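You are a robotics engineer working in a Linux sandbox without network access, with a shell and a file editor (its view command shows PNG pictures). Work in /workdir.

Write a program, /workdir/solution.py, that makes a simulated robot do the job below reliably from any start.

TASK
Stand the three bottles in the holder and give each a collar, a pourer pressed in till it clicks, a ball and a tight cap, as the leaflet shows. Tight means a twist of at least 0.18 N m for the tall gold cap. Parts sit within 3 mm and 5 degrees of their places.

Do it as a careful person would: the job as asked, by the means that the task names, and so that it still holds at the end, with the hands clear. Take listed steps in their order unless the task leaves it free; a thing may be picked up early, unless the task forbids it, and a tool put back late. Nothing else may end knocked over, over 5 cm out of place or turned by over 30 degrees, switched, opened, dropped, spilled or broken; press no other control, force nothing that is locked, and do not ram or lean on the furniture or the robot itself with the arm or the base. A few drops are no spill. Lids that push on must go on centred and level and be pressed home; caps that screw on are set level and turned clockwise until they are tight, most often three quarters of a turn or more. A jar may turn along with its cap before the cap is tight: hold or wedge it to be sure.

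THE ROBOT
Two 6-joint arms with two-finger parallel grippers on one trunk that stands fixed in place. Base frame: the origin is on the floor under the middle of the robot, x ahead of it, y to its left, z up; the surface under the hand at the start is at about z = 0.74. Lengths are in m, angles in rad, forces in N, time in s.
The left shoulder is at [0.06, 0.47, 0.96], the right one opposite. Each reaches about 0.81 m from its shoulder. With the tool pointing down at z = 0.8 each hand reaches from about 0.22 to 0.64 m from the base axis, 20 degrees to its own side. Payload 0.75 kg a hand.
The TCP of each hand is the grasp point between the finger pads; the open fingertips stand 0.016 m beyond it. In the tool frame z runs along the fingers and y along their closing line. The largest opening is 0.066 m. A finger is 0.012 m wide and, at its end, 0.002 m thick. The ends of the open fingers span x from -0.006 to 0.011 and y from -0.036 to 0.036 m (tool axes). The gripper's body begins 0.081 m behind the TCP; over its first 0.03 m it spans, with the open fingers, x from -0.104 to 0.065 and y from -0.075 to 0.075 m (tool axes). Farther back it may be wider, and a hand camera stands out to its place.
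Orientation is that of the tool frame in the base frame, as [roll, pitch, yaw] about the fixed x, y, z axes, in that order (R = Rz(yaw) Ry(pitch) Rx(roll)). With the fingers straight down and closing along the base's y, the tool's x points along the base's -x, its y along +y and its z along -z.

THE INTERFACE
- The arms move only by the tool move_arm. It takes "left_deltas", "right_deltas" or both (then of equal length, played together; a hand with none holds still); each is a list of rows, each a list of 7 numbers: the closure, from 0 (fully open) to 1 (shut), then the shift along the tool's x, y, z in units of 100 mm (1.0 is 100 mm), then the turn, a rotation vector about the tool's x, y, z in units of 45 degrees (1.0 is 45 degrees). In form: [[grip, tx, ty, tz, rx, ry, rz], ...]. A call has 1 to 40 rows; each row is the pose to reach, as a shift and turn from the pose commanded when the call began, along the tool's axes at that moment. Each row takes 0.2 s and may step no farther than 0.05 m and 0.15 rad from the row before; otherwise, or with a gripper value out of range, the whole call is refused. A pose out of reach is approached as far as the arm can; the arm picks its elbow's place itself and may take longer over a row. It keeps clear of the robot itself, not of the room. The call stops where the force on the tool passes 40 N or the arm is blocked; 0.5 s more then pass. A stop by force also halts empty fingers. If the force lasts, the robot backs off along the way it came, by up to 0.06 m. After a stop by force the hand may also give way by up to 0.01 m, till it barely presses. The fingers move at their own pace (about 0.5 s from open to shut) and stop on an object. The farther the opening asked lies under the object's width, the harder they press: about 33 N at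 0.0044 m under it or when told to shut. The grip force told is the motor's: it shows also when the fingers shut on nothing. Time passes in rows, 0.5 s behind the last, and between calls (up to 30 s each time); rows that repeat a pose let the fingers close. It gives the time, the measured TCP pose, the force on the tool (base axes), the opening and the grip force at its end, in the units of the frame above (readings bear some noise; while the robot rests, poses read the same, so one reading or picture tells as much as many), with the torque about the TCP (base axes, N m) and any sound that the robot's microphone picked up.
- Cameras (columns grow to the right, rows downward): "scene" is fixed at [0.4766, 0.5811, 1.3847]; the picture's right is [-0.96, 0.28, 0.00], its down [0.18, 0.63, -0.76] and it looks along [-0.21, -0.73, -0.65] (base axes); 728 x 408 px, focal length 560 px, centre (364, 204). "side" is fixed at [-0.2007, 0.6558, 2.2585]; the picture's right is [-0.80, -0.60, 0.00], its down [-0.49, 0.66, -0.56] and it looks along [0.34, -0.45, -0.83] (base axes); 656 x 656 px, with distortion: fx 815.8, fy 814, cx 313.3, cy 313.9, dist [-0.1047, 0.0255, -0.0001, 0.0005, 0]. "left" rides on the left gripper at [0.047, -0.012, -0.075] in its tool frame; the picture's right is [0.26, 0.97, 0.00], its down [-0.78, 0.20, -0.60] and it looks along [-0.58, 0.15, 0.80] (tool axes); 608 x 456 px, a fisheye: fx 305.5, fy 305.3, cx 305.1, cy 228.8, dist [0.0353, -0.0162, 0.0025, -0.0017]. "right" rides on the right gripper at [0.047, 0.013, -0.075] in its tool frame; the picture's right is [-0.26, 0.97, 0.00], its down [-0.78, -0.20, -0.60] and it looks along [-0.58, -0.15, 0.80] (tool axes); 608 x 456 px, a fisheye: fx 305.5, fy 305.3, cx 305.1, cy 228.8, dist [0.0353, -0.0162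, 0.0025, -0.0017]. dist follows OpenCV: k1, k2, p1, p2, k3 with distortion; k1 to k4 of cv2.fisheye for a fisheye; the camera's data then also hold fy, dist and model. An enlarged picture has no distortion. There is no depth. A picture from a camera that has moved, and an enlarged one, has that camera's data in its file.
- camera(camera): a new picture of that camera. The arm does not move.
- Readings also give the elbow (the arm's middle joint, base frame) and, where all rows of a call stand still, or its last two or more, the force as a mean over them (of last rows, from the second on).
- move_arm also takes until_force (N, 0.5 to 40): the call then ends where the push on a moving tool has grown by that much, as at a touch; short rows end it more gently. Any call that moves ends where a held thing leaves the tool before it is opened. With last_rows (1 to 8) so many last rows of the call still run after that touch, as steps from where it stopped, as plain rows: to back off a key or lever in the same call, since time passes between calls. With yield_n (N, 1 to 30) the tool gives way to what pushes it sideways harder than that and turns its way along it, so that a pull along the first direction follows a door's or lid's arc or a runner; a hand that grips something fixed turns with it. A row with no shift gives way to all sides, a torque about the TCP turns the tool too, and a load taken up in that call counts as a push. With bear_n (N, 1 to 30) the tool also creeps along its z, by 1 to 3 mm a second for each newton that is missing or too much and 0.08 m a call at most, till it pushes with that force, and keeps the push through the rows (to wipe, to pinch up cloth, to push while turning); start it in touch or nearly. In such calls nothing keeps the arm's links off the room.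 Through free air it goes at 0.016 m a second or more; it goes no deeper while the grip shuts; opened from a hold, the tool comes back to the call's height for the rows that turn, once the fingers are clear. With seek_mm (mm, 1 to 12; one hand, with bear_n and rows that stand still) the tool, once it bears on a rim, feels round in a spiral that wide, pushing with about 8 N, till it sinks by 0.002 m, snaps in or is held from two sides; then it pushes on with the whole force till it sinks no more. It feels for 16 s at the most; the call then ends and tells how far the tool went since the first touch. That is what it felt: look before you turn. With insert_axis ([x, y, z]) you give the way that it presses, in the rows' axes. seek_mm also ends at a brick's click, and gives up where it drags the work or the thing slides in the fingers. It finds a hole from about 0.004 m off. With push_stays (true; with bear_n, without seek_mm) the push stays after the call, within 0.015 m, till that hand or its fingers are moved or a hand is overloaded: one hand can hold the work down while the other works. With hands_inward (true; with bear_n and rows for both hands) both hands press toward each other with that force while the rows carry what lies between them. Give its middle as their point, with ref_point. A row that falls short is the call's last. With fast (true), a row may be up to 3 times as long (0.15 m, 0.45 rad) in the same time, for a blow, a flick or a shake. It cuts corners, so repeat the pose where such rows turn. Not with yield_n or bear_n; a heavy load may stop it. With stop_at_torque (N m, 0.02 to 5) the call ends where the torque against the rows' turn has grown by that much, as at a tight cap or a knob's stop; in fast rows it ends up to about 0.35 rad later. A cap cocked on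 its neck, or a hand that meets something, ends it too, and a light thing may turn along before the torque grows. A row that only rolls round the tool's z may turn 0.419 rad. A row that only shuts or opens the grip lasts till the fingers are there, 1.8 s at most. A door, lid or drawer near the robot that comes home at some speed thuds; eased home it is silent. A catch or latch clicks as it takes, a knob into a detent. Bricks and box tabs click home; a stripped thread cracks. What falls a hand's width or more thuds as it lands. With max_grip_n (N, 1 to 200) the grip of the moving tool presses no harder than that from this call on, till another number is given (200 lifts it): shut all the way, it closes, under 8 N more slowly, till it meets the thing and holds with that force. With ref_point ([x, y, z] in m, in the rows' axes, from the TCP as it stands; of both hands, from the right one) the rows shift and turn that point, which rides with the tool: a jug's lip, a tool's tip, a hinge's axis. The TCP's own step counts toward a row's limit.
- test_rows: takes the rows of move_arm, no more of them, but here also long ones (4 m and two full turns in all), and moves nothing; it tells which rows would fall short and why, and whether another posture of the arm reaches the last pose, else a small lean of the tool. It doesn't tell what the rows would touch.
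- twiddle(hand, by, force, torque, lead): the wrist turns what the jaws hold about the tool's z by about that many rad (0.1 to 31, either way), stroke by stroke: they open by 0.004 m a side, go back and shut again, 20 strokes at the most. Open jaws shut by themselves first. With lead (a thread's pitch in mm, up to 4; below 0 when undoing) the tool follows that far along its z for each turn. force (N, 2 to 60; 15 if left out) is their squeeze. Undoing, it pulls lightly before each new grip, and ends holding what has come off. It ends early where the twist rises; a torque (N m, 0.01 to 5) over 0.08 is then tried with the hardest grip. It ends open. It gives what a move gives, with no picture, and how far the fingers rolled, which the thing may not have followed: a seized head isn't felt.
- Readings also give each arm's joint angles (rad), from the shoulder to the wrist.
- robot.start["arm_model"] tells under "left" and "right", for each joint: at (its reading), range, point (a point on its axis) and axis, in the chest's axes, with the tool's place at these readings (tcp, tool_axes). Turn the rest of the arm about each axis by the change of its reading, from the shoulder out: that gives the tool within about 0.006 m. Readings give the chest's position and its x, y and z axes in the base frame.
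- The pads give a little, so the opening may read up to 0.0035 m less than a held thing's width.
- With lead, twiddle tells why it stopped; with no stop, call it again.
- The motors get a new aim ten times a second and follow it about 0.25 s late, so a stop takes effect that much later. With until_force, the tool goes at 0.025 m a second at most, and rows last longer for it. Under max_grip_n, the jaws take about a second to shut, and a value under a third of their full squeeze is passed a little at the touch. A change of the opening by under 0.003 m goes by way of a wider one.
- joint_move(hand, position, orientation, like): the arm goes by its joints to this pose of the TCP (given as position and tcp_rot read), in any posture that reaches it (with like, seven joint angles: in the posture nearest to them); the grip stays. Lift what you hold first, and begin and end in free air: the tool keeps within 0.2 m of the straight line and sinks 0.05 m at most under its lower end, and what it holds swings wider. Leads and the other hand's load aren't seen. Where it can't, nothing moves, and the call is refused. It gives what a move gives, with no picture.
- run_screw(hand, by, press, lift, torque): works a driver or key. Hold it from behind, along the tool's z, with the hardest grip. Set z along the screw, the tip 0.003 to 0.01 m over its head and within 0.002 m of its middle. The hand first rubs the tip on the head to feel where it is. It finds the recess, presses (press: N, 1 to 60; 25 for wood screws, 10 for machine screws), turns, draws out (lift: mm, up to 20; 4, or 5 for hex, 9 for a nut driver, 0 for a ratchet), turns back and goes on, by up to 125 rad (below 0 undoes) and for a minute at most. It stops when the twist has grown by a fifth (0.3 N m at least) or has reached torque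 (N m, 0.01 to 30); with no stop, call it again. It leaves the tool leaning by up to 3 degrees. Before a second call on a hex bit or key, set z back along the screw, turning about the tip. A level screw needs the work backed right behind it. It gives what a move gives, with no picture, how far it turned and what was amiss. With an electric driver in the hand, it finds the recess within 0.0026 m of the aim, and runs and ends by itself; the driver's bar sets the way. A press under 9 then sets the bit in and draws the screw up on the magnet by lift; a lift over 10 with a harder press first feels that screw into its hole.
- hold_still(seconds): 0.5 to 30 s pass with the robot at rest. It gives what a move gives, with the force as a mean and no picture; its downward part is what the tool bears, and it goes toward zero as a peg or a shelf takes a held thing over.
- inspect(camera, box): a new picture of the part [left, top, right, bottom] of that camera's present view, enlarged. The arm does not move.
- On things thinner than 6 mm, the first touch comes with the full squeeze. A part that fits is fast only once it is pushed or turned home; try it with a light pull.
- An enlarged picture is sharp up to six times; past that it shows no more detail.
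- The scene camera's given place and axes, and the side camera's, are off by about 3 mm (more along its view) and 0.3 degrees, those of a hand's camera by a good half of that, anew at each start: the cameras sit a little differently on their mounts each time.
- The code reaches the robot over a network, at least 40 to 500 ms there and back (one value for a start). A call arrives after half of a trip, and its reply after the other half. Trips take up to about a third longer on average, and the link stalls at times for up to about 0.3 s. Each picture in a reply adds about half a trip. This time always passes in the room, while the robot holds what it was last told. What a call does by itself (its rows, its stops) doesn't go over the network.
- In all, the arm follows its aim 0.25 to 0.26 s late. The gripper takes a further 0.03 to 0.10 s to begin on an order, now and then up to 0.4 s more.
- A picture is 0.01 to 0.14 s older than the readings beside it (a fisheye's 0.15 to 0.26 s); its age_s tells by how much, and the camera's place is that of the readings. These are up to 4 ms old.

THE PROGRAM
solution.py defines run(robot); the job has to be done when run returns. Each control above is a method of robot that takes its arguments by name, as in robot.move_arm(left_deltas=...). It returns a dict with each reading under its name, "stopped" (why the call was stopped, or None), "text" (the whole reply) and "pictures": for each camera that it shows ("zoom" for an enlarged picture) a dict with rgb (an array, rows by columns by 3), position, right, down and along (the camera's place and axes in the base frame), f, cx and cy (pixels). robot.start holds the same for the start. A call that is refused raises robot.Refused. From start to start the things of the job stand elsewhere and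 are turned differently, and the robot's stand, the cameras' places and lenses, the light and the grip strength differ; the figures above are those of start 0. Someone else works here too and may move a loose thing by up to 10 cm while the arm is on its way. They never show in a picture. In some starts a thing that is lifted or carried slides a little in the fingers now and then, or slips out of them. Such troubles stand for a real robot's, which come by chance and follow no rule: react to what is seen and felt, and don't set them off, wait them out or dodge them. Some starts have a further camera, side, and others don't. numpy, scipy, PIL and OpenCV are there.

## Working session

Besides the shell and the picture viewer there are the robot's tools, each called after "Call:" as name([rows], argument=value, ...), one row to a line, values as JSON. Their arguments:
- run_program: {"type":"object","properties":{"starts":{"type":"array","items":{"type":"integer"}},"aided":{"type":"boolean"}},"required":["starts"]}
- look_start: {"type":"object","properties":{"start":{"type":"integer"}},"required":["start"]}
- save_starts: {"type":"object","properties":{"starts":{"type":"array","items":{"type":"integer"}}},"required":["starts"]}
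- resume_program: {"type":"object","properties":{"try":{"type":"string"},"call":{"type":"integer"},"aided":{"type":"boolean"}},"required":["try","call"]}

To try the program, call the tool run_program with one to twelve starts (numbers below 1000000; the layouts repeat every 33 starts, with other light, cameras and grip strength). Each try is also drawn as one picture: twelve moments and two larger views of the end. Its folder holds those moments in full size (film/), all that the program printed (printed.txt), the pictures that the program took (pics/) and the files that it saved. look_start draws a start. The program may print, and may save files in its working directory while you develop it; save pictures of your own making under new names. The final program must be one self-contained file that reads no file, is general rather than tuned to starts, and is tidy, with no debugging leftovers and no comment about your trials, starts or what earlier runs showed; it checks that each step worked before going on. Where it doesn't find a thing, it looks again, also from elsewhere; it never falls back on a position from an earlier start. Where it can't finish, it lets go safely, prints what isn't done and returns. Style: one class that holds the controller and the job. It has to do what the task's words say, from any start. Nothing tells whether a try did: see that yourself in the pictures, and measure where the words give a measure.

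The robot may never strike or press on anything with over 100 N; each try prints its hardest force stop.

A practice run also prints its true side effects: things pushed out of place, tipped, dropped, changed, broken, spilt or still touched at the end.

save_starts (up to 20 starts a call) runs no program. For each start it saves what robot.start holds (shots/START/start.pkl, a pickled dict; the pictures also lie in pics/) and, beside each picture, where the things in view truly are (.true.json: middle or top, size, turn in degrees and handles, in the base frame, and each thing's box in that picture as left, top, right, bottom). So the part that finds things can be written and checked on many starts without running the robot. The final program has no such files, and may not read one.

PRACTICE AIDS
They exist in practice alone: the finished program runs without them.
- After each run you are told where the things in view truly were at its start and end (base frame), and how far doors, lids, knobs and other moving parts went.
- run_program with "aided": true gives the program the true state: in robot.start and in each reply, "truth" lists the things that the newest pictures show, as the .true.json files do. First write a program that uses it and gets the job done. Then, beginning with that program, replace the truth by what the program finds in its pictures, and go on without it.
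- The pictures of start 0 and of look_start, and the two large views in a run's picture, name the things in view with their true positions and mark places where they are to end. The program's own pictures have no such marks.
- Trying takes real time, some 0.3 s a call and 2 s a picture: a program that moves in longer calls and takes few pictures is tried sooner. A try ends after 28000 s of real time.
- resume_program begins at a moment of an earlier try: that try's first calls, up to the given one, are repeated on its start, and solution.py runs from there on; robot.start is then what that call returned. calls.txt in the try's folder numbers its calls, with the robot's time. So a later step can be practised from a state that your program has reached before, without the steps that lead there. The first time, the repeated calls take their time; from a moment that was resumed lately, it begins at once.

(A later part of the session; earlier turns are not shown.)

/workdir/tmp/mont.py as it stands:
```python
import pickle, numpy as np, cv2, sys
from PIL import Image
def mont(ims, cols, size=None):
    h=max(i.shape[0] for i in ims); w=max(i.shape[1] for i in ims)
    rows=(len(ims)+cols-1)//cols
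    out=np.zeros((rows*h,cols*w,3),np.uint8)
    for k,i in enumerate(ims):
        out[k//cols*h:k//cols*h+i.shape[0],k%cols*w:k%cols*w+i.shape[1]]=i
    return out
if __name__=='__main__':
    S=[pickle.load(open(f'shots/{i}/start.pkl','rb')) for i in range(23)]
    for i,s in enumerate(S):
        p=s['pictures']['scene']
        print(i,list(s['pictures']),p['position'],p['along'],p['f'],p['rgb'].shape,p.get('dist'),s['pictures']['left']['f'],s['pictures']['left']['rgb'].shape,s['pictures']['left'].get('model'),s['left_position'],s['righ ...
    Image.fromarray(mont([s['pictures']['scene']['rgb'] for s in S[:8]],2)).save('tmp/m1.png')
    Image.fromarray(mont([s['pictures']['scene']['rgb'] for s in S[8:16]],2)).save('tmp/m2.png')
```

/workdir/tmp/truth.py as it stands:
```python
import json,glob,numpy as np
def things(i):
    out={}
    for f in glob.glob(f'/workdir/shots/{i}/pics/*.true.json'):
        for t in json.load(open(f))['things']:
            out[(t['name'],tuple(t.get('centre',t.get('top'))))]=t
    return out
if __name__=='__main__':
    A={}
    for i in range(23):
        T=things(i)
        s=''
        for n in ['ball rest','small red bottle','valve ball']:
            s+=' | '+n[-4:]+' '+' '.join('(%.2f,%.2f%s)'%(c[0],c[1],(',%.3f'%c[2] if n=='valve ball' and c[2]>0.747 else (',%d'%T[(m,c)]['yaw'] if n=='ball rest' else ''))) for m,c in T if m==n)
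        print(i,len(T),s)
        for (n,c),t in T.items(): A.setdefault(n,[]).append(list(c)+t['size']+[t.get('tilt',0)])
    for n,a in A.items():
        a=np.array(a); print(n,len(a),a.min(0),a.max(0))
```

Call:
run_program(starts=[104,110,132,138,139,141,144,149,150,151,152,154])

```text
start 104: the program ran to its end; ended at 927 s after 510 calls; force stops 0; side effects: none; picture: runs/035_start104/film.png
truly, at the start (base frame, m): small red bottle middle [0.502, 0.348, 0.815], turned 75.0 degrees; neck collar middle [0.393, -0.371, 0.746], turned 26.0 degrees; valve ball middle [0.533, 0.065, 0.746], turned 78.0 degrees; small red bottle middle [0.307, 0.342, 0.815], turned -33.0 degrees; neck collar middle [0.248, -0.111, 0.746], turned -162.0 degrees; valve ball middle [0.492, -0.348, 0.746], turned 97.0 degrees; small red bottle middle [0.471, 0.078, 0.815], turned -9.0 degrees; neck collar middle [0.359, -0.269, 0.746], turned 159.0 degrees; valve ball middle [0.266, -0.002, 0.746], turned -147.0 degrees; pourer middle [0.54, -0.247, 0.753], turned 1.0 degrees; tall gold cap middle [0.291, -0.441, 0.759], turned 108.0 degrees; pourer middle [0.309, -0.36, 0.753], turned -81.0 degrees; tall gold cap middle [0.441, -0.269, 0.759], turned 77.0 degrees; pourer middle [0.289, -0.196, 0.753], turned 92.0 degrees; tall gold cap middle [0.236, -0.21, 0.759], turned -167.0 degrees; ball rest middle [0.485, -0.08, 0.744], turned -90.0 degrees
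truly, at the end (base frame, m): small red bottle middle [0.36, -0.05, 0.821], turned 78.0 degrees; neck collar middle [0.36, 0.041, 0.872], turned 22.0 degrees; valve ball middle [0.36, 0.041, 0.906], turned -153.0 degrees; small red bottle middle [0.36, 0.041, 0.821], turned 103.0 degrees; neck collar middle [0.36, -0.05, 0.872], turned 19.0 degrees; valve ball middle [0.36, -0.14, 0.906], turned 137.0 degrees; small red bottle middle [0.36, -0.141, 0.821], turned -146.0 degrees; neck collar middle [0.36, -0.141, 0.872], turned -19.0 degrees; valve ball middle [0.361, -0.05, 0.906], turned -6.0 degrees; pourer middle [0.36, 0.041, 0.898], turned -153.0 degrees; tall gold cap middle [0.36, -0.141, 0.898], turned 141.0 degrees; pourer middle [0.36, -0.05, 0.898], turned 132.0 degrees; tall gold cap middle [0.36, -0.05, 0.898], turned 103.0 degrees; pourer middle [0.36, -0.141, 0.898], turned -98.0 degrees; tall gold cap middle [0.36, 0.041, 0.898], turned 111.0 degrees
All three bottles are finished.

start 110: the program ran to its end; ended at 1067 s after 519 calls; force stops 0; side effects: none; picture: runs/035_start110/film.png
truly, at the start (base frame, m): small red bottle middle [0.469, 0.158, 0.815], turned -62.0 degrees; neck collar middle [0.503, -0.295, 0.746], turned 97.0 degrees; valve ball middle [0.538, 0.022, 0.746], turned -179.0 degrees; small red bottle middle [0.303, 0.245, 0.815], turned 15.0 degrees; neck collar middle [0.541, -0.449, 0.746], turned 168.0 degrees; valve ball middle [0.359, -0.101, 0.752], turned -142.0 degrees; small red bottle middle [0.439, 0.371, 0.815], turned 93.0 degrees; neck collar middle [0.38, -0.418, 0.746], turned 41.0 degrees; valve ball middle [0.583, -0.147, 0.746], turned 137.0 degrees; pourer middle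 [0.32, -0.471, 0.753], turned 93.0 degrees; tall gold cap middle [0.694, -0.377, 0.759], turned 51.0 degrees; pourer middle [0.222, -0.391, 0.753], turned 124.0 degrees; tall gold cap middle [0.219, -0.323, 0.759], turned -175.0 degrees; pourer middle [0.544, -0.39, 0.753], turned -174.0 degrees; tall gold cap middle [0.423, -0.124, 0.759], turned 98.0 degrees; ball rest middle [0.485, -0.13, 0.744], turned -90.0 degrees
truly, at the end (base frame, m): small red bottle middle [0.36, -0.1, 0.821], turned 104.0 degrees; neck collar middle [0.36, -0.008, 0.872], turned -60.0 degrees; valve ball middle [0.36, -0.008, 0.906], turned -17.0 degrees; small red bottle middle [0.36, -0.192, 0.821], turned 155.0 degrees; neck collar middle [0.36, -0.192, 0.872], turned 31.0 degrees; valve ball middle [0.36, -0.1, 0.906], turned 4.0 degrees; small red bottle middle [0.36, -0.008, 0.821], turned -136.0 degrees; neck collar middle [0.361, -0.099, 0.872], turned -106.0 degrees; valve ball middle [0.36, -0.193, 0.906], turned -104.0 degrees; pourer middle [0.36, -0.192, 0.898], turned -46.0 degrees; tall gold cap middle [0.36, -0.008, 0.898], turned 83.0 degrees; pourer middle [0.36, -0.008, 0.898], turned -116.0 degrees; tall gold cap middle [0.36, -0.1, 0.898], turned -178.0 degrees; pourer middle [0.36, -0.1, 0.898], turned 41.0 degrees; tall gold cap middle [0.36, -0.192, 0.898], turned 89.0 degrees
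Trying again: a cap is not where it was.
All three bottles are finished.

start 132: the program ran to its end; ended at 1085 s after 483 calls; force stops 0; side effects: none; picture: runs/035_start132/film.png
truly, at the start (base frame, m): small red bottle middle [0.509, 0.172, 0.815], turned -25.0 degrees; neck collar middle [0.317, -0.258, 0.746], turned -42.0 degrees; valve ball middle [0.437, -0.194, 0.746], turned -162.0 degrees; small red bottle middle [0.238, 0.017, 0.815], turned -108.0 degrees; neck collar middle [0.39, -0.504, 0.746], turned -143.0 degrees; valve ball middle [0.515, 0.039, 0.746], turned 129.0 degrees; small red bottle middle [0.447, 0.079, 0.815], turned 71.0 degrees; neck collar middle [0.45, -0.406, 0.746], turned 27.0 degrees; valve ball middle [0.553, -0.107, 0.746], turned -100.0 degrees; pourer middle [0.257, -0.144, 0.753], turned 143.0 degrees; tall gold cap middle [0.565, -0.413, 0.759], turned 127.0 degrees; pourer middle [0.525, -0.317, 0.753], turned -3.0 degrees; tall gold cap middle [0.42, -0.304, 0.759], turned -87.0 degrees; pourer middle [0.409, -0.252, 0.753], turned -12.0 degrees; tall gold cap middle [0.263, -0.347, 0.759], turned 118.0 degrees; ball rest middle [0.485, -0.08, 0.744], turned -90.0 degrees
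truly, at the end (base frame, m): small red bottle middle [0.36, -0.05, 0.821], turned 117.0 degrees; neck collar middle [0.36, 0.042, 0.872], turned -129.0 degrees; valve ball middle [0.359, -0.142, 0.906], turned -19.0 degrees; small red bottle middle [0.36, -0.143, 0.821], turned 43.0 degrees; neck collar middle [0.36, -0.05, 0.872], turned 86.0 degrees; valve ball middle [0.36, 0.041, 0.906], turned -78.0 degrees; small red bottle middle [0.36, 0.041, 0.821], turned -136.0 degrees; neck collar middle [0.36, -0.143, 0.872], turned -124.0 degrees; valve ball middle [0.361, -0.049, 0.906], turned 44.0 degrees; pourer middle [0.36, -0.05, 0.898], turned -47.0 degrees; tall gold cap middle [0.36, -0.05, 0.898], turned 160.0 degrees; pourer middle [0.36, -0.143, 0.898], turned -164.0 degrees; tall gold cap middle [0.36, -0.143, 0.898], turned -85.0 degrees; pourer middle [0.36, 0.041, 0.898], turned -138.0 degrees; tall gold cap middle [0.36, 0.041, 0.898], turned 51.0 degrees
All three bottles are finished.

start 138: the program ran to its end; ended at 1131 s after 544 calls; force stops 0; side effects: none; picture: runs/035_start138/film.png
truly, at the start (base frame, m): small red bottle middle [0.306, 0.024, 0.815], turned -167.0 degrees; neck collar middle [0.249, -0.154, 0.746], turned 99.0 degrees; valve ball middle [0.512, 0.074, 0.746], turned 61.0 degrees; small red bottle middle [0.257, 0.116, 0.815], turned 94.0 degrees; neck collar middle [0.317, -0.243, 0.746], turned -121.0 degrees; valve ball middle [0.43, -0.151, 0.752], turned -76.0 degrees; small red bottle middle [0.595, 0.175, 0.815], turned 13.0 degrees; neck collar middle [0.501, -0.49, 0.746], turned 126.0 degrees; valve ball middle [0.389, -0.332, 0.752], turned -7.0 degrees; pourer middle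 [0.573, -0.391, 0.753], turned -156.0 degrees; tall gold cap middle [0.293, -0.395, 0.759], turned 88.0 degrees; pourer middle [0.406, -0.557, 0.753], turned 177.0 degrees; tall gold cap middle [0.372, -0.486, 0.759], turned 133.0 degrees; pourer middle [0.48, -0.184, 0.753], turned 27.0 degrees; tall gold cap middle [0.255, -0.5, 0.759], turned -12.0 degrees; ball rest middle [0.535, -0.23, 0.744], turned -90.0 degrees
truly, at the end (base frame, m): small red bottle middle [0.411, -0.2, 0.821], turned -26.0 degrees; neck collar middle [0.411, -0.2, 0.872], turned -118.0 degrees; valve ball middle [0.409, -0.108, 0.906], turned -88.0 degrees; small red bottle middle [0.409, -0.292, 0.821], turned -132.0 degrees; neck collar middle [0.41, -0.108, 0.872], turned 52.0 degrees; small red bottle middle [0.41, -0.108, 0.821], turned 169.0 degrees; neck collar middle [0.409, -0.292, 0.872], turned -30.0 degrees; valve ball middle [0.41, -0.2, 0.906], turned 138.0 degrees; pourer middle [0.409, -0.292, 0.898], turned 39.0 degrees; tall gold cap middle [0.411, -0.2, 0.898], turned 88.0 degrees; pourer middle [0.41, -0.108, 0.898], turned 52.0 degrees; tall gold cap middle [0.409, -0.292, 0.898], turned 150.0 degrees; pourer middle [0.411, -0.2, 0.898], turned -163.0 degrees; tall gold cap middle [0.41, -0.108, 0.898], turned 35.0 degrees
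Trying again: a ball had to be rolled out from between the rings.
All three bottles are finished.

start 139: the program ran to its end; ended at 890 s after 495 calls; force stops 0; side effects: none; picture: runs/035_start139/film.png
truly, at the start (base frame, m): small red bottle middle [0.478, 0.228, 0.815], turned 170.0 degrees; neck collar middle [0.428, -0.139, 0.746], turned 0.0 degrees; valve ball middle [0.406, 0.083, 0.746], turned -123.0 degrees; small red bottle middle [0.225, 0.008, 0.815], turned 22.0 degrees; neck collar middle [0.273, -0.133, 0.746], turned 170.0 degrees; valve ball middle [0.283, 0.099, 0.746], turned -101.0 degrees; small red bottle middle [0.382, 0.162, 0.815], turned -105.0 degrees; neck collar middle [0.509, -0.529, 0.746], turned 18.0 degrees; valve ball middle [0.327, -0.431, 0.746], turned 34.0 degrees; pourer middle [0.421, -0.272, 0.753], turned 109.0 degrees; tall gold cap middle [0.364, -0.379, 0.759], turned -166.0 degrees; pourer middle [0.6, -0.344, 0.753], turned -17.0 degrees; tall gold cap middle [0.483, -0.294, 0.759], turned 163.0 degrees; pourer middle [0.281, -0.289, 0.753], turned 74.0 degrees; tall gold cap middle [0.55, -0.227, 0.759], turned -105.0 degrees; ball rest middle [0.485, -0.13, 0.744], turned -90.0 degrees
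truly, at the end (base frame, m): small red bottle middle [0.36, -0.101, 0.821], turned -48.0 degrees; neck collar middle [0.36, -0.101, 0.872], turned -178.0 degrees; valve ball middle [0.36, -0.008, 0.906], turned 48.0 degrees; small red bottle middle [0.36, -0.192, 0.821], turned 168.0 degrees; neck collar middle [0.361, -0.009, 0.872], turned -16.0 degrees; valve ball middle [0.361, -0.1, 0.906], turned 38.0 degrees; small red bottle middle [0.36, -0.009, 0.821], turned 44.0 degrees; neck collar middle [0.36, -0.192, 0.872], turned -111.0 degrees; valve ball middle [0.36, -0.193, 0.906], turned 62.0 degrees; pourer middle [0.36, -0.101, 0.898], turned -58.0 degrees; tall gold cap middle [0.36, -0.192, 0.898], turned -150.0 degrees; pourer middle [0.36, -0.192, 0.898], turned -171.0 degrees; tall gold cap middle [0.36, -0.009, 0.898], turned 169.0 degrees; pourer middle [0.36, -0.009, 0.898], turned -95.0 degrees; tall gold cap middle [0.36, -0.101, 0.898], turned -102.0 degrees
All three bottles are finished.

start 141: the program ran to its end; ended at 970 s after 490 calls; force stops 0; side effects: none; picture: runs/035_start141/film.png
truly, at the start (base frame, m): small red bottle middle [0.508, 0.09, 0.815], turned -175.0 degrees; neck collar middle [0.469, -0.31, 0.746], turned 76.0 degrees; valve ball middle [0.295, 0.178, 0.746], turned -60.0 degrees; small red bottle middle [0.378, 0.235, 0.815], turned 37.0 degrees; neck collar middle [0.28, -0.325, 0.746], turned -162.0 degrees; valve ball middle [0.398, -0.329, 0.746], turned -151.0 degrees; small red bottle middle [0.246, 0.07, 0.815], turned 156.0 degrees; neck collar middle [0.303, -0.228, 0.746], turned 20.0 degrees; valve ball middle [0.584, -0.37, 0.746], turned 20.0 degrees; pourer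 middle [0.442, 0.048, 0.753], turned 74.0 degrees; tall gold cap middle [0.21, -0.074, 0.759], turned 52.0 degrees; pourer middle [0.548, -0.435, 0.753], turned 104.0 degrees; tall gold cap middle [0.451, -0.206, 0.759], turned 24.0 degrees; pourer middle [0.246, -0.386, 0.753], turned -101.0 degrees; tall gold cap middle [0.535, -0.275, 0.759], turned -152.0 degrees; ball rest middle [0.485, -0.08, 0.744], turned -90.0 degrees
truly, at the end (base frame, m): small red bottle middle [0.359, -0.05, 0.821], turned -13.0 degrees; neck collar middle [0.36, -0.143, 0.872], turned -84.0 degrees; valve ball middle [0.36, 0.042, 0.906], turned 136.0 degrees; small red bottle middle [0.359, 0.042, 0.821], turned -176.0 degrees; neck collar middle [0.359, 0.041, 0.872], turned 133.0 degrees; valve ball middle [0.36, -0.049, 0.906], turned 158.0 degrees; small red bottle middle [0.36, -0.142, 0.821], turned -54.0 degrees; neck collar middle [0.359, -0.05, 0.872], turned -149.0 degrees; valve ball middle [0.36, -0.142, 0.906], turned -147.0 degrees; pourer middle [0.359, 0.042, 0.898], turned -129.0 degrees; tall gold cap middle [0.359, 0.042, 0.898], turned -61.0 degrees; pourer middle [0.359, -0.05, 0.898], turned -24.0 degrees; tall gold cap middle [0.359, -0.05, 0.898], turned 38.0 degrees; pourer middle [0.36, -0.142, 0.898], turned 98.0 degrees; tall gold cap middle [0.36, -0.142, 0.898], turned -140.0 degrees
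All three bottles are finished.

start 144: the program ran to its end; ended at 1078 s after 529 calls; force stops 0; side effects: none; picture: runs/035_start144/film.png
truly, at the start (base frame, m): small red bottle middle [0.275, 0.126, 0.815], turned 104.0 degrees; neck collar middle [0.215, -0.479, 0.746], turned -107.0 degrees; valve ball middle [0.373, -0.058, 0.752], turned 41.0 degrees; small red bottle middle [0.399, 0.151, 0.815], turned 162.0 degrees; neck collar middle [0.301, -0.353, 0.746], turned 22.0 degrees; valve ball middle [0.549, -0.227, 0.746], turned -70.0 degrees; small red bottle middle [0.229, 0.293, 0.815], turned 151.0 degrees; neck collar middle [0.421, -0.409, 0.746], turned 109.0 degrees; valve ball middle [0.428, -0.12, 0.746], turned -153.0 degrees; pourer middle [0.227, -0.142, 0.753], turned 162.0 degrees; tall gold cap middle [0.275, -0.267, 0.759], turned -136.0 degrees; pourer middle [0.569, -0.067, 0.753], turned 81.0 degrees; tall gold cap middle [0.636, -0.384, 0.759], turned 144.0 degrees; pourer middle [0.483, -0.282, 0.753], turned 95.0 degrees; tall gold cap middle [0.367, -0.326, 0.759], turned 147.0 degrees; ball rest middle [0.485, -0.13, 0.744], turned -90.0 degrees
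truly, at the end (base frame, m): small red bottle middle [0.36, -0.192, 0.821], turned -109.0 degrees; neck collar middle [0.359, -0.192, 0.872], turned 130.0 degrees; small red bottle middle [0.36, -0.1, 0.821], turned -30.0 degrees; neck collar middle [0.359, -0.008, 0.872], turned -132.0 degrees; valve ball middle [0.36, -0.1, 0.906], turned 153.0 degrees; small red bottle middle [0.36, -0.008, 0.821], turned -43.0 degrees; neck collar middle [0.361, -0.1, 0.872], turned -33.0 degrees; valve ball middle [0.359, -0.008, 0.906], turned 44.0 degrees; pourer middle [0.36, -0.1, 0.898], turned -29.0 degrees; tall gold cap middle [0.36, -0.1, 0.898], turned -138.0 degrees; pourer middle [0.36, -0.008, 0.898], turned -83.0 degrees; tall gold cap middle [0.36, -0.008, 0.898], turned -180.0 degrees; pourer middle [0.36, -0.192, 0.898], turned -67.0 degrees; tall gold cap middle [0.36, -0.192, 0.898], turned 156.0 degrees
Trying again: a ball had to be rolled out from between the rings.
All three bottles are finished.

start 149: the program ran to its end; ended at 980 s after 507 calls; force stops 0; side effects: none; picture: runs/035_start149/film.png
truly, at the start (base frame, m): small red bottle middle [0.291, 0.157, 0.815], turned -76.0 degrees; neck collar middle [0.437, 0.143, 0.746], turned 154.0 degrees; valve ball middle [0.28, 0.083, 0.746], turned 41.0 degrees; small red bottle middle [0.478, 0.341, 0.815], turned 69.0 degrees; neck collar middle [0.321, -0.459, 0.746], turned 75.0 degrees; valve ball middle [0.261, -0.175, 0.746], turned -105.0 degrees; small red bottle middle [0.494, 0.448, 0.815], turned -9.0 degrees; neck collar middle [0.577, -0.421, 0.746], turned -10.0 degrees; valve ball middle [0.445, -0.212, 0.746], turned -146.0 degrees; pourer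 middle [0.427, -0.083, 0.753], turned -21.0 degrees; tall gold cap middle [0.397, -0.287, 0.759], turned 70.0 degrees; pourer middle [0.469, -0.328, 0.753], turned 30.0 degrees; tall gold cap middle [0.51, -0.173, 0.759], turned 160.0 degrees; pourer middle [0.485, -0.257, 0.753], turned 89.0 degrees; tall gold cap middle [0.454, -0.415, 0.759], turned -82.0 degrees; ball rest middle [0.485, -0.03, 0.744], turned -90.0 degrees
truly, at the end (base frame, m): small red bottle middle [0.36, -0.093, 0.821], turned -61.0 degrees; neck collar middle [0.36, 0.092, 0.872], turned -42.0 degrees; valve ball middle [0.36, 0.092, 0.906], turned -119.0 degrees; small red bottle middle [0.359, 0.092, 0.821], turned -146.0 degrees; neck collar middle [0.361, 0.0, 0.872], turned -107.0 degrees; valve ball middle [0.36, -0.093, 0.906], turned 44.0 degrees; small red bottle middle [0.361, 0.0, 0.821], turned 100.0 degrees; neck collar middle [0.36, -0.093, 0.872], turned -154.0 degrees; valve ball middle [0.361, 0.001, 0.906], turned 32.0 degrees; pourer middle [0.359, 0.092, 0.898], turned 73.0 degrees; tall gold cap middle [0.36, -0.093, 0.898], turned 66.0 degrees; pourer middle [0.36, -0.093, 0.898], turned -133.0 degrees; tall gold cap middle [0.359, 0.092, 0.898], turned -152.0 degrees; pourer middle [0.361, 0.0, 0.898], turned 47.0 degrees; tall gold cap middle [0.361, 0.0, 0.898], turned -51.0 degrees
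All three bottles are finished.

start 150: the program ran to its end; ended at 994 s after 511 calls; force stops 0; side effects: none; picture: runs/035_start150/film.png
truly, at the start (base frame, m): small red bottle middle [0.352, 0.223, 0.815], turned -1.0 degrees; neck collar middle [0.433, -0.393, 0.746], turned -162.0 degrees; valve ball middle [0.324, 0.115, 0.746], turned -70.0 degrees; small red bottle middle [0.386, -0.157, 0.815], turned 59.0 degrees; neck collar middle [0.509, -0.38, 0.746], turned 38.0 degrees; valve ball middle [0.457, -0.287, 0.746], turned -132.0 degrees; small red bottle middle [0.381, 0.031, 0.815], turned -55.0 degrees; neck collar middle [0.602, -0.443, 0.746], turned -87.0 degrees; valve ball middle [0.382, -0.411, 0.746], turned -50.0 degrees; pourer middle [0.494, -0.447, 0.753], turned -82.0 degrees; tall gold cap middle [0.653, -0.381, 0.759], turned -37.0 degrees; pourer middle [0.362, -0.039, 0.753], turned -5.0 degrees; tall gold cap middle [0.302, -0.518, 0.759], turned 48.0 degrees; pourer middle [0.548, -0.256, 0.753], turned 0.0 degrees; tall gold cap middle [0.4, -0.31, 0.759], turned 5.0 degrees; ball rest middle [0.585, -0.13, 0.744], turned -90.0 degrees
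truly, at the end (base frame, m): small red bottle middle [0.46, -0.008, 0.821], turned 42.0 degrees; neck collar middle [0.46, -0.193, 0.872], turned 36.0 degrees; valve ball middle [0.461, -0.009, 0.906], turned -149.0 degrees; small red bottle middle [0.46, -0.1, 0.821], turned -131.0 degrees; neck collar middle [0.46, -0.1, 0.872], turned -122.0 degrees; valve ball middle [0.459, -0.192, 0.906], turned 0.0 degrees; small red bottle middle [0.46, -0.193, 0.821], turned 105.0 degrees; neck collar middle [0.459, -0.009, 0.872], turned 132.0 degrees; valve ball middle [0.461, -0.1, 0.906], turned 162.0 degrees; pourer middle [0.46, -0.193, 0.898], turned 127.0 degrees; tall gold cap middle [0.46, -0.008, 0.898], turned -13.0 degrees; pourer middle [0.46, -0.1, 0.898], turned 156.0 degrees; tall gold cap middle [0.46, -0.193, 0.898], turned 80.0 degrees; pourer middle [0.46, -0.008, 0.898], turned 121.0 degrees; tall gold cap middle [0.46, -0.1, 0.898], turned 7.0 degrees
All three bottles are finished.

start 151: the program ran to its end; ended at 1000 s after 512 calls; force stops 0; side effects: none; picture: runs/035_start151/film.png
truly, at the start (base frame, m): small red bottle middle [0.467, -0.035, 0.815], turned -10.0 degrees; neck collar middle [0.578, -0.434, 0.746], turned 10.0 degrees; valve ball middle [0.437, -0.142, 0.746], turned 1.0 degrees; small red bottle middle [0.477, 0.238, 0.815], turned -56.0 degrees; neck collar middle [0.552, -0.267, 0.746], turned 6.0 degrees; valve ball middle [0.266, -0.077, 0.746], turned 157.0 degrees; small red bottle middle [0.355, 0.158, 0.815], turned 112.0 degrees; neck collar middle [0.242, -0.152, 0.746], turned 169.0 degrees; valve ball middle [0.191, -0.127, 0.746], turned -176.0 degrees; pourer middle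 [0.547, 0.026, 0.753], turned -82.0 degrees; tall gold cap middle [0.221, -0.295, 0.759], turned -80.0 degrees; pourer middle [0.483, -0.452, 0.753], turned -129.0 degrees; tall gold cap middle [0.32, -0.354, 0.759], turned -167.0 degrees; pourer middle [0.599, -0.522, 0.753], turned -27.0 degrees; tall gold cap middle [0.392, -0.375, 0.759], turned 163.0 degrees; ball rest middle [0.485, -0.18, 0.744], turned -90.0 degrees
truly, at the end (base frame, m): small red bottle middle [0.36, -0.242, 0.821], turned 150.0 degrees; neck collar middle [0.36, -0.151, 0.872], turned -134.0 degrees; valve ball middle [0.359, -0.151, 0.906], turned 161.0 degrees; small red bottle middle [0.361, -0.059, 0.821], turned 82.0 degrees; neck collar middle [0.36, -0.059, 0.872], turned -164.0 degrees; valve ball middle [0.362, -0.058, 0.906], turned -32.0 degrees; small red bottle middle [0.36, -0.151, 0.821], turned -83.0 degrees; neck collar middle [0.36, -0.243, 0.872], turned -44.0 degrees; valve ball middle [0.36, -0.242, 0.906], turned 8.0 degrees; pourer middle [0.361, -0.059, 0.898], turned 23.0 degrees; tall gold cap middle [0.36, -0.242, 0.898], turned -93.0 degrees; pourer middle [0.36, -0.151, 0.898], turned 97.0 degrees; tall gold cap middle [0.361, -0.059, 0.898], turned -157.0 degrees; pourer middle [0.36, -0.242, 0.898], turned -178.0 degrees; tall gold cap middle [0.36, -0.151, 0.898], turned -174.0 degrees
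Trying again: a pourer is not seen together with its bottle.
All three bottles are finished.

start 152: the program ran to its end; ended at 1034 s after 514 calls; force stops 0; side effects: none; picture: runs/035_start152/film.png
truly, at the start (base frame, m): small red bottle middle [0.415, 0.152, 0.815], turned 24.0 degrees; neck collar middle [0.534, -0.42, 0.746], turned 123.0 degrees; valve ball middle [0.228, -0.071, 0.746], turned -85.0 degrees; small red bottle middle [0.515, 0.199, 0.815], turned 10.0 degrees; neck collar middle [0.216, -0.26, 0.746], turned 48.0 degrees; valve ball middle [0.437, 0.056, 0.746], turned -2.0 degrees; small red bottle middle [0.56, 0.014, 0.815], turned 37.0 degrees; neck collar middle [0.402, -0.381, 0.746], turned -92.0 degrees; valve ball middle [0.436, -0.082, 0.746], turned -74.0 degrees; pourer middle [0.483, -0.249, 0.753], turned -178.0 degrees; tall gold cap middle [0.309, -0.288, 0.759], turned 71.0 degrees; pourer middle [0.43, -0.007, 0.753], turned 108.0 degrees; tall gold cap middle [0.571, -0.183, 0.759], turned 84.0 degrees; pourer middle [0.318, -0.363, 0.753], turned -59.0 degrees; tall gold cap middle [0.508, -0.31, 0.759], turned 31.0 degrees; ball rest middle [0.485, -0.13, 0.744], turned -90.0 degrees
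truly, at the end (base frame, m): small red bottle middle [0.36, -0.009, 0.821], turned 117.0 degrees; neck collar middle [0.361, -0.192, 0.872], turned -29.0 degrees; valve ball middle [0.36, -0.1, 0.906], turned 15.0 degrees; small red bottle middle [0.36, -0.1, 0.821], turned -119.0 degrees; neck collar middle [0.36, -0.008, 0.872], turned 157.0 degrees; valve ball middle [0.359, -0.009, 0.906], turned 178.0 degrees; small red bottle middle [0.361, -0.192, 0.821], turned -122.0 degrees; neck collar middle [0.359, -0.1, 0.872], turned 117.0 degrees; valve ball middle [0.361, -0.191, 0.906], turned 72.0 degrees; pourer middle [0.36, -0.009, 0.898], turned 25.0 degrees; tall gold cap middle [0.361, -0.192, 0.898], turned 63.0 degrees; pourer middle [0.361, -0.192, 0.898], turned -91.0 degrees; tall gold cap middle [0.36, -0.009, 0.898], turned 99.0 degrees; pourer middle [0.36, -0.1, 0.898], turned 128.0 degrees; tall gold cap middle [0.36, -0.1, 0.898], turned 40.0 degrees
All three bottles are finished.

start 154: the program ran to its end; ended at 1046 s after 539 calls; force stops 0; side effects: none; picture: runs/035_start154/film.png
truly, at the start (base frame, m): small red bottle middle [0.372, 0.13, 0.815], turned 45.0 degrees; neck collar middle [0.418, -0.521, 0.746], turned -65.0 degrees; valve ball middle [0.442, -0.331, 0.746], turned -62.0 degrees; small red bottle middle [0.508, 0.06, 0.815], turned 160.0 degrees; neck collar middle [0.664, -0.408, 0.746], turned -27.0 degrees; valve ball middle [0.563, -0.063, 0.746], turned 165.0 degrees; small red bottle middle [0.581, 0.182, 0.815], turned 31.0 degrees; neck collar middle [0.505, -0.382, 0.746], turned -143.0 degrees; valve ball middle [0.569, -0.31, 0.746], turned 117.0 degrees; pourer middle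 [0.539, -0.018, 0.753], turned 141.0 degrees; tall gold cap middle [0.314, -0.07, 0.759], turned -53.0 degrees; pourer middle [0.677, -0.582, 0.753], turned 131.0 degrees; tall gold cap middle [0.617, -0.336, 0.759], turned 27.0 degrees; pourer middle [0.398, -0.438, 0.753], turned 29.0 degrees; tall gold cap middle [0.29, -0.535, 0.759], turned -57.0 degrees; ball rest middle [0.585, -0.18, 0.744], turned -90.0 degrees
truly, at the end (base frame, m): small red bottle middle [0.459, -0.243, 0.821], turned -154.0 degrees; neck collar middle [0.461, -0.151, 0.872], turned 151.0 degrees; valve ball middle [0.46, -0.243, 0.906], turned 91.0 degrees; small red bottle middle [0.461, -0.15, 0.821], turned -61.0 degrees; neck collar middle [0.46, -0.059, 0.872], turned -161.0 degrees; small red bottle middle [0.46, -0.058, 0.821], turned 178.0 degrees; neck collar middle [0.46, -0.243, 0.872], turned 57.0 degrees; valve ball middle [0.461, -0.058, 0.906], turned 59.0 degrees; pourer middle [0.461, -0.15, 0.898], turned -18.0 degrees; tall gold cap middle [0.461, -0.15, 0.898], turned -96.0 degrees; pourer middle [0.46, -0.058, 0.898], turned 8.0 degrees; tall gold cap middle [0.46, -0.058, 0.898], turned 26.0 degrees; pourer middle [0.459, -0.243, 0.898], turned -128.0 degrees; tall gold cap middle [0.459, -0.243, 0.898], turned -13.0 degrees
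All three bottles are finished.
```

```bash
cd /workdir && cp -r src bak/src_035 && cat tmp/wd.py tmp/tr.sh tmp/sc.py | head -60; for r in runs/035_*; do python tmp/wd.py $(basename $r) | cut -c1-170; done | head -60
```

```text
import sys,glob,re
for f in sorted(glob.glob('/workdir/runs/%s*/trace.txt'%sys.argv[1])):
    cur=[];out=[]
    for l in open(f):
        m=re.search(r'^(\d+) .*turn az (\S+) tilt (\S+) twist (\S+) lag (\S+) push (\S+)',l)
        if not m: continue
        r=re.search(r'rel (\S+)',l); rel=float(r.group(1)) if r else float('nan')
        n,az,tilt,tw,push=m.group(1),float(m.group(2)),float(m.group(3)),float(m.group(4)),m.group(6)
        if push=='7': last=(rel,tw)
        if push=='5': cur.append((tilt,tw,rel))
        if push=='3' and cur:
            out.append('@%s n%d tilt%.2f tw%.2f>%.2f rel %.0f>%.0f'%(n,len(cur),cur[-1][0],last[1],max(c[1] for c in cur),last[0],rel)); cur=[]
    print(f.split('/')[-2][4:],' | '.join(out))
grep -E "PICK|DELIVER|SETBACK|TEXT| new | moved " runs/$1/trace.txt | sed -e 's/np.float64//g' -e 's/the readings are from after the stop//' -e 's/the commanded pose is now the measured one//' | cut -c1-${2:-150}
import re,glob,sys,numpy as np,collections
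D=collections.defaultdict(list)
for f in sorted(sum((glob.glob('/workdir/runs/%s*/trace.txt'%a) for a in sys.argv[1:]),[])):
    ph=None
    for l in open(f):
        w=l.split()
        if ' PICK ' in l: ph='pick'; kind=w[4]; k=0
        elif 'DELIVER' in l: ph='put '+w[4]; k=0
        elif 'strokes' in l: ph='turn'; kind='cap'; k=0
        elif 'SETBACK' in l: ph=None
        elif ph and len(w)>3 and w[2] in('spot','held'):
            if ph[:3]!='put' and w[3]!=kind: continue
            k+=1; g=lambda n: float((re.search(n+r' (\S+)',l) or [0,1])[1])
            if k<4: D[ph,w[2],w[3],k].append((g('score'),g('share'),g(' col'),f.split('/')[-2][9:]+':'+w[0]))
for k,v in sorted(D.items()):
    s=sorted(v); print(*k,len(v),'score',[x[0] for x in s[:4]],s[0][3],'med',s[len(s)//2][0],'share',sorted(x[1] for x in v)[:2],'col',sorted(x[2] for x in v)[:3])
start104 @347 n15 tilt0.20 tw0.10>0.40 rel nan>nan | @422 n11 tilt0.20 tw0.09>0.50 rel nan>nan | @505 n15 tilt0.20 tw0.08>0.35 rel nan>nan
start110 @369 n17 tilt0.20 tw0.05>0.43 rel nan>nan | @446 n11 tilt0.20 tw0.04>0.47 rel nan>nan | @514 n7 tilt0.19 tw0.04>0.50 rel nan>nan
start132 @332 n9 tilt0.20 tw0.09>0.51 rel nan>nan | @401 n9 tilt0.20 tw0.09>0.49 rel nan>nan | @478 n14 tilt0.20 tw0.11>0.44 rel nan>nan
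start138 @390 n9 tilt0.16 tw0.06>0.39 rel nan>nan | @466 n13 tilt0.20 tw0.07>0.34 rel nan>nan | @539 n14 tilt0.20 tw0.10>0.42 rel nan>nan
start139 @349 n9 tilt0.20 tw0.06>0.54 rel nan>nan | @420 n8 tilt0.20 tw0.07>0.49 rel nan>nan | @490 n7 tilt0.20 tw0.11>0.49 rel nan>nan
start141 @342 n10 tilt0.20 tw0.10>0.49 rel nan>nan | @412 n8 tilt0.20 tw0.05>0.46 rel nan>nan | @485 n7 tilt0.18 tw0.07>0.48 rel nan>nan
start144 @382 n13 tilt0.20 tw0.13>0.44 rel nan>nan | @460 n13 tilt0.20 tw0.11>0.44 rel nan>nan | @524 n5 tilt0.19 tw0.06>0.46 rel nan>nan
start149 @361 n10 tilt0.20 tw0.07>0.48 rel nan>nan | @430 n10 tilt0.20 tw0.06>0.49 rel nan>nan | @502 n9 tilt0.20 tw0.13>0.46 rel nan>nan
start150 @324 n7 tilt0.20 tw0.06>0.45 rel nan>nan | @396 n9 tilt0.16 tw0.09>0.37 rel nan>nan | @506 n6 tilt0.19 tw0.11>0.51 rel nan>nan
start151 @371 n9 tilt0.20 tw0.12>0.47 rel nan>nan | @439 n6 tilt0.18 tw0.07>0.51 rel nan>nan | @507 n9 tilt0.20 tw0.09>0.50 rel nan>nan
start152 @366 n8 tilt0.20 tw0.09>0.47 rel nan>nan | @435 n8 tilt0.20 tw0.06>0.49 rel nan>nan | @509 n10 tilt0.20 tw0.05>0.61 rel nan>nan
start154 @382 n9 tilt0.16 tw0.10>0.35 rel nan>nan | @452 n11 tilt0.20 tw0.03>0.45 rel nan>nan | @534 n14 tilt0.20 tw0.06>0.42 rel nan>nan
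```

```bash
cd /workdir && python tmp/sc.py 035 | cut -c1-170; grep -B6 -A3 SETBACK runs/035_start151/trace.txt | cut -c1-170;  grep -B4 -A2 SETBACK runs/035_start110/trace.txt | cut -c1-170; grep -E " new | moved |TEXT" runs/035_*/trace.txt | grep -v -E "snap|click" | cut -c1-200 | head -20
```

```text
pick spot ball 1 50 score [0.43, 0.48, 0.48, 0.49] 138:51 med 0.63 share [0.81, 1.0] col [0.93, 0.95, 0.97]
pick spot ball 2 46 score [0.36, 0.41, 0.42, 0.44] 149:259 med 0.59 share [0.81, 0.83] col [0.44, 0.62, 0.76]
pick spot bottle 1 38 score [0.49, 0.5, 0.52, 0.52] 104:77 med 0.6 share [0.84, 0.84] col [0.45, 0.46, 0.47]
pick spot bottle 2 38 score [0.35, 0.39, 0.4, 0.4] 154:93 med 0.55 share [0.87, 0.87] col [0.41, 0.43, 0.43]
pick spot cap 1 39 score [0.09, 0.55, 0.59, 0.61] 110:291 med 0.72 share [1.0, 1.0] col [0.0, 0.79, 0.83]
pick spot cap 2 36 score [0.63, 0.65, 0.66, 0.67] 138:474 med 0.76 share [0.88, 0.91] col [0.79, 0.81, 0.83]
pick spot collar 1 40 score [0.53, 0.58, 0.59, 0.59] 149:148 med 0.67 share [1.0, 1.0] col [0.12, 0.15, 0.27]
pick spot collar 2 37 score [0.55, 0.56, 0.59, 0.6] 151:161 med 0.66 share [1.0, 1.0] col [0.11, 0.14, 0.24]
pick spot pourer 1 41 score [0.59, 0.59, 0.61, 0.62] 150:176 med 0.67 share [1.0, 1.0] col [0.48, 0.58, 0.6]
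pick spot pourer 2 40 score [0.54, 0.56, 0.58, 0.58] 150:178 med 0.65 share [1.0, 1.0] col [0.25, 0.36, 0.4]
put ball held ball 1 46 score [0.47, 0.5, 0.51, 0.51] 144:279 med 0.66 share [0.54, 0.54] col [1.0, 1.0, 1.0]
put ball spot ball 3 36 score [0.42, 0.46, 0.48, 0.48] 151:265 med 0.62 share [1.0, 1.0] col [0.78, 0.78, 0.82]
put ball spot pourer 2 36 score [0.54, 0.57, 0.58, 0.6] 138:294 med 0.72 share [0.89, 0.89] col [0.65, 0.67, 0.67]
put bottle held bottle 1 38 score [0.39, 0.41, 0.43, 0.44] 154:97 med 0.55 share [0.76, 0.76] col [1.0, 1.0, 1.0]
put bottle spot ring 2 36 score [0.67, 0.67, 0.68, 0.69] 144:111 med 0.75 share [0.55, 0.63] col [0.42, 0.73, 0.8]
put cap held cap 1 36 score [0.68, 0.69, 0.7, 0.71] 138:334 med 0.78 share [0.66, 0.66] col [1.0, 1.0, 1.0]
put cap spot pourer 2 36 score [0.58, 0.6, 0.61, 0.66] 149:443 med 0.73 share [0.88, 0.9] col [0.62, 0.63, 0.65]
put collar held collar 1 37 score [0.64, 0.66, 0.67, 0.68] 138:193 med 0.73 share [0.88, 0.88] col [1.0, 1.0, 1.0]
put collar spot bottle 2 36 score [0.59, 0.62, 0.64, 0.64] 149:136 med 0.71 share [0.87, 0.87] col [0.44, 0.52, 0.52]
put pourer held pourer 1 41 score [0.47, 0.52, 0.53, 0.55] 149:29 med 0.61 share [0.76, 0.76] col [1.0, 1.0, 1.0]
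put pourer spot bottle 2 37 score [0.4, 0.4, 0.45, 0.51] 151:226 med 0.64 share [0.73, 0.86] col [0.08, 0.22, 0.26]
turn spot cap 1 36 score [0.71, 0.72, 0.73, 0.73] 149:384 med 0.77 share [1.0, 1.0] col [0.88, 0.88, 0.88]
turn spot cap 2 36 score [0.64, 0.65, 0.66, 0.66] 144:414 med 0.76 share [1.0, 1.0] col [0.92, 0.93, 0.93]
turn spot cap 3 36 score [0.7, 0.73, 0.73, 0.73] 132:482 med 0.77 share [1.0, 1.0] col [0.85, 0.87, 0.88]
224 433/713   follow l miss [ 1.  4. -1.  1.  6.  2.] .-.-++ F [13.3, -10.9, -7.7] w 0.0207
224 433/713 DELIVER left pourer ring [ 0.36  -0.055  0.746] az -70
224 433/713  route left [ 0.366 -0.071  0.952] cost 0.21 h 0.964 via [0. 0.] gap 20 slack 0.20 dips 0 12 rows 0.0s
225 437/718   follow l miss [ 1.  0.  1.  2. -4. -4.] .+++-- F [1.9, -3.3, 5.8] w 0.0207
226 437/721 held pourer mid [ 4.9  0.3 14.1] axis [-0.527  0.007 -0.85 ] score 0.65 share 0.82
226 437/721 spot bottle [ 0.36  -0.055  0.746] d [0.2 1.9 2.8] score 0.40 share 0.73 col 0.08
226 437/721 SETBACK a pourer is not seen together with its bottle
227 439/723   follow l miss [  0.   2. -15.  -6.   4.   9.] .---++ F [0.0, 0.6, -8.8] w 0.0207
227 439/723 DELIVER left pourer ring [ 0.36  -0.055  0.746] az -110
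227 439/723  route left [ 0.342 -0.045  0.955] cost 0.03 h 0.988 via [0. 0.] gap 20 slack 0.39 dips 0 8 rows 0.0s
289 566/889   follow l miss [-2. 17.  2.  3. -8. -2.] .-+.-. F [3.8, 0.4, 6.4] w 0.0267
289 566/889  route right [ 0.226 -0.323  0.812] cost 0.23 h 1.071 via [0. 0.] gap 17 slack 0.25 dips 0 15 rows 0.0s
290 570/894   follow r miss [-0. -3.  3.  2.  2. -6.] .+++-- F [2.2, 0.1, 5.8] w 0.0469
291 570/897 spot cap [ 0.22  -0.322  0.74 ] d [-0.   0.7 -0.7] score 0.09 share 1.00 col 0.00 [0. 0. 1.] [0.13 0.12 0.1  0.09]
291 570/897 SETBACK a cap is not where it was
292 573/900   follow r miss [-0.  6.  1. -2.  4.  8.] .---++ F [-1.1, -0.1, -8.6] w 0.0469
292 573/900  route right [ 0.28  -0.356  0.98 ] cost 0.06 h 0.992 via [0. 0.] gap 26 slack 0.31 dips 0 14 rows 0.0s
runs/035_start110/trace.txt:294 577/907 new cap [ 0.279 -0.276  0.74 ] [0. 0. 1.] 0.7778828015390945
runs/035_start138/trace.txt:22 77/167 new ball [ 0.392 -0.332  0.74 ] [0. 0. 1.] 0.348733690518823
runs/035_start138/trace.txt:49 118/213 new ball [ 0.447 -0.147  0.74 ] [0. 0. 1.] 0.6640903063299899
runs/035_start144/trace.txt:46 114/168 new ball [ 0.4  -0.07  0.74] [0. 0. 1.] 0.49559961555195375
```

```bash
cd /workdir && cat tmp/pics.py; grep -h -E "spot collar" runs/035_start*/trace.txt runs/034_start*/trace.txt /dev/null | wc -l; for r in runs/034_* runs/035_*; do echo -n "$(basename $r) "; grep -E "spot collar" $r/trace.txt | sed -E 's/^([0-9]+) .* col ([0-9.]+).*/\1:\2/' | tr '\n' ' '; echo; done
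```

```text
import sys; sys.path.insert(0,'/workdir/dev')
from tools import *
ims=[]; cache={}
cols=int(sys.argv[1])
for a in sys.argv[2:]:
    run,ns=a.split(':')
    if run not in cache: cache[run]={n:r for n,name,kw,r in load(run) }
    L=cache[run]
    for n in ns.split(','):
        n=int(n)
        while not any(c in L[n].get('pictures',{}) for c in('left','right')): n-=1
        im=pic_of(L[n])['rgb'][:int(os.environ.get('H',456)),int(os.environ.get('X',0)):608-int(os.environ.get('X',0))].copy(); cv2.putText(im,'%s:%d'%(run,n),(3,12),0,.4,(255,255,0)); ims.append(im)
save(ims,cols)
148
034_start100 99:0.58 102:0.59 117:0.62 119:0.65 137:0.47 140:0.50 
034_start102 96:0.60 98:0.62 115:0.50 118:0.54 136:0.72 140:0.76 
034_start103 109:0.55 112:0.57 128:0.43 130:0.44 133:0.46 149:0.53 151:0.56 
034_start104 134:0.56 137:0.60 155:0.55 157:0.58 174:0.51 176:0.48 179:0.48 
034_start107 102:0.56 104:0.59 121:0.55 123:0.58 138:0.54 140:0.56 
034_start109 129:0.58 132:0.58 151:0.45 153:0.41 172:0.47 174:0.46 
034_start110 
034_start112 86:0.58 88:0.61 107:0.56 109:0.58 130:0.68 132:0.74 
034_start113 96:0.56 99:0.57 117:0.55 119:0.58 134:0.24 136:0.27 138:0.26 
034_start114 82:0.54 84:0.57 103:0.16 105:0.22 107:0.16 125:0.20 127:0.34 129:0.37 
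034_start115 105:0.58 108:0.60 127:0.59 130:0.61 148:0.56 151:0.58 
034_start120 81:0.55 84:0.59 101:0.57 103:0.61 120:0.60 123:0.64 
035_start104 97:0.55 99:0.59 115:0.48 117:0.50 131:0.52 133:0.52 
035_start110 118:0.56 120:0.59 137:0.53 139:0.58 158:0.52 160:0.54 
035_start132 81:0.54 83:0.57 100:0.55 102:0.58 121:0.44 123:0.44 
035_start138 141:0.60 144:0.63 164:0.55 166:0.59 185:0.42 187:0.42 
035_start139 22:0.54 24:0.57 98:0.57 100:0.60 122:0.58 124:0.61 141:0.27 143:0.27 145:0.24 
035_start141 95:0.55 97:0.57 116:0.57 118:0.61 135:0.49 138:0.50 
035_start144 123:0.57 125:0.60 146:0.54 148:0.58 163:0.15 166:0.14 
035_start149 112:0.55 114:0.55 129:0.62 131:0.65 148:0.43 150:0.47 152:0.48 
035_start150 84:0.58 86:0.61 101:0.58 103:0.61 118:0.68 121:0.72 
035_start151 115:0.55 117:0.58 136:0.46 140:0.47 157:0.58 159:0.55 161:0.56 
035_start152 129:0.54 132:0.57 149:0.53 152:0.56 170:0.12 173:0.11 
035_start154 111:0.45 113:0.38 133:0.40 136:0.38 151:0.64 153:0.70 
```

```bash
cd /workdir && grep -n "def save" -A8 dev/tools.py; cd tmp && python pics.py 2 035_start152:170,149 035_start144:163 035_start151:226
```

```text
24:def save(ims,cols,name='m1'): Image.fromarray(mont(ims,cols)).save('/workdir/tmp/%s.png'%name)
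25-def survey_views(job,L):
26-    V=[]
27-    for k,(n,name,kw,r) in enumerate(L):
28-        if name=='camera':
29-            v=job.view_of(kw['camera'],pic_of(r)); q=np.delete(L[k-2][3][v.hand+'_joint angles'],2); V.append(v)
30-            if q[4]<0: v.joints=q
31-    return V
```

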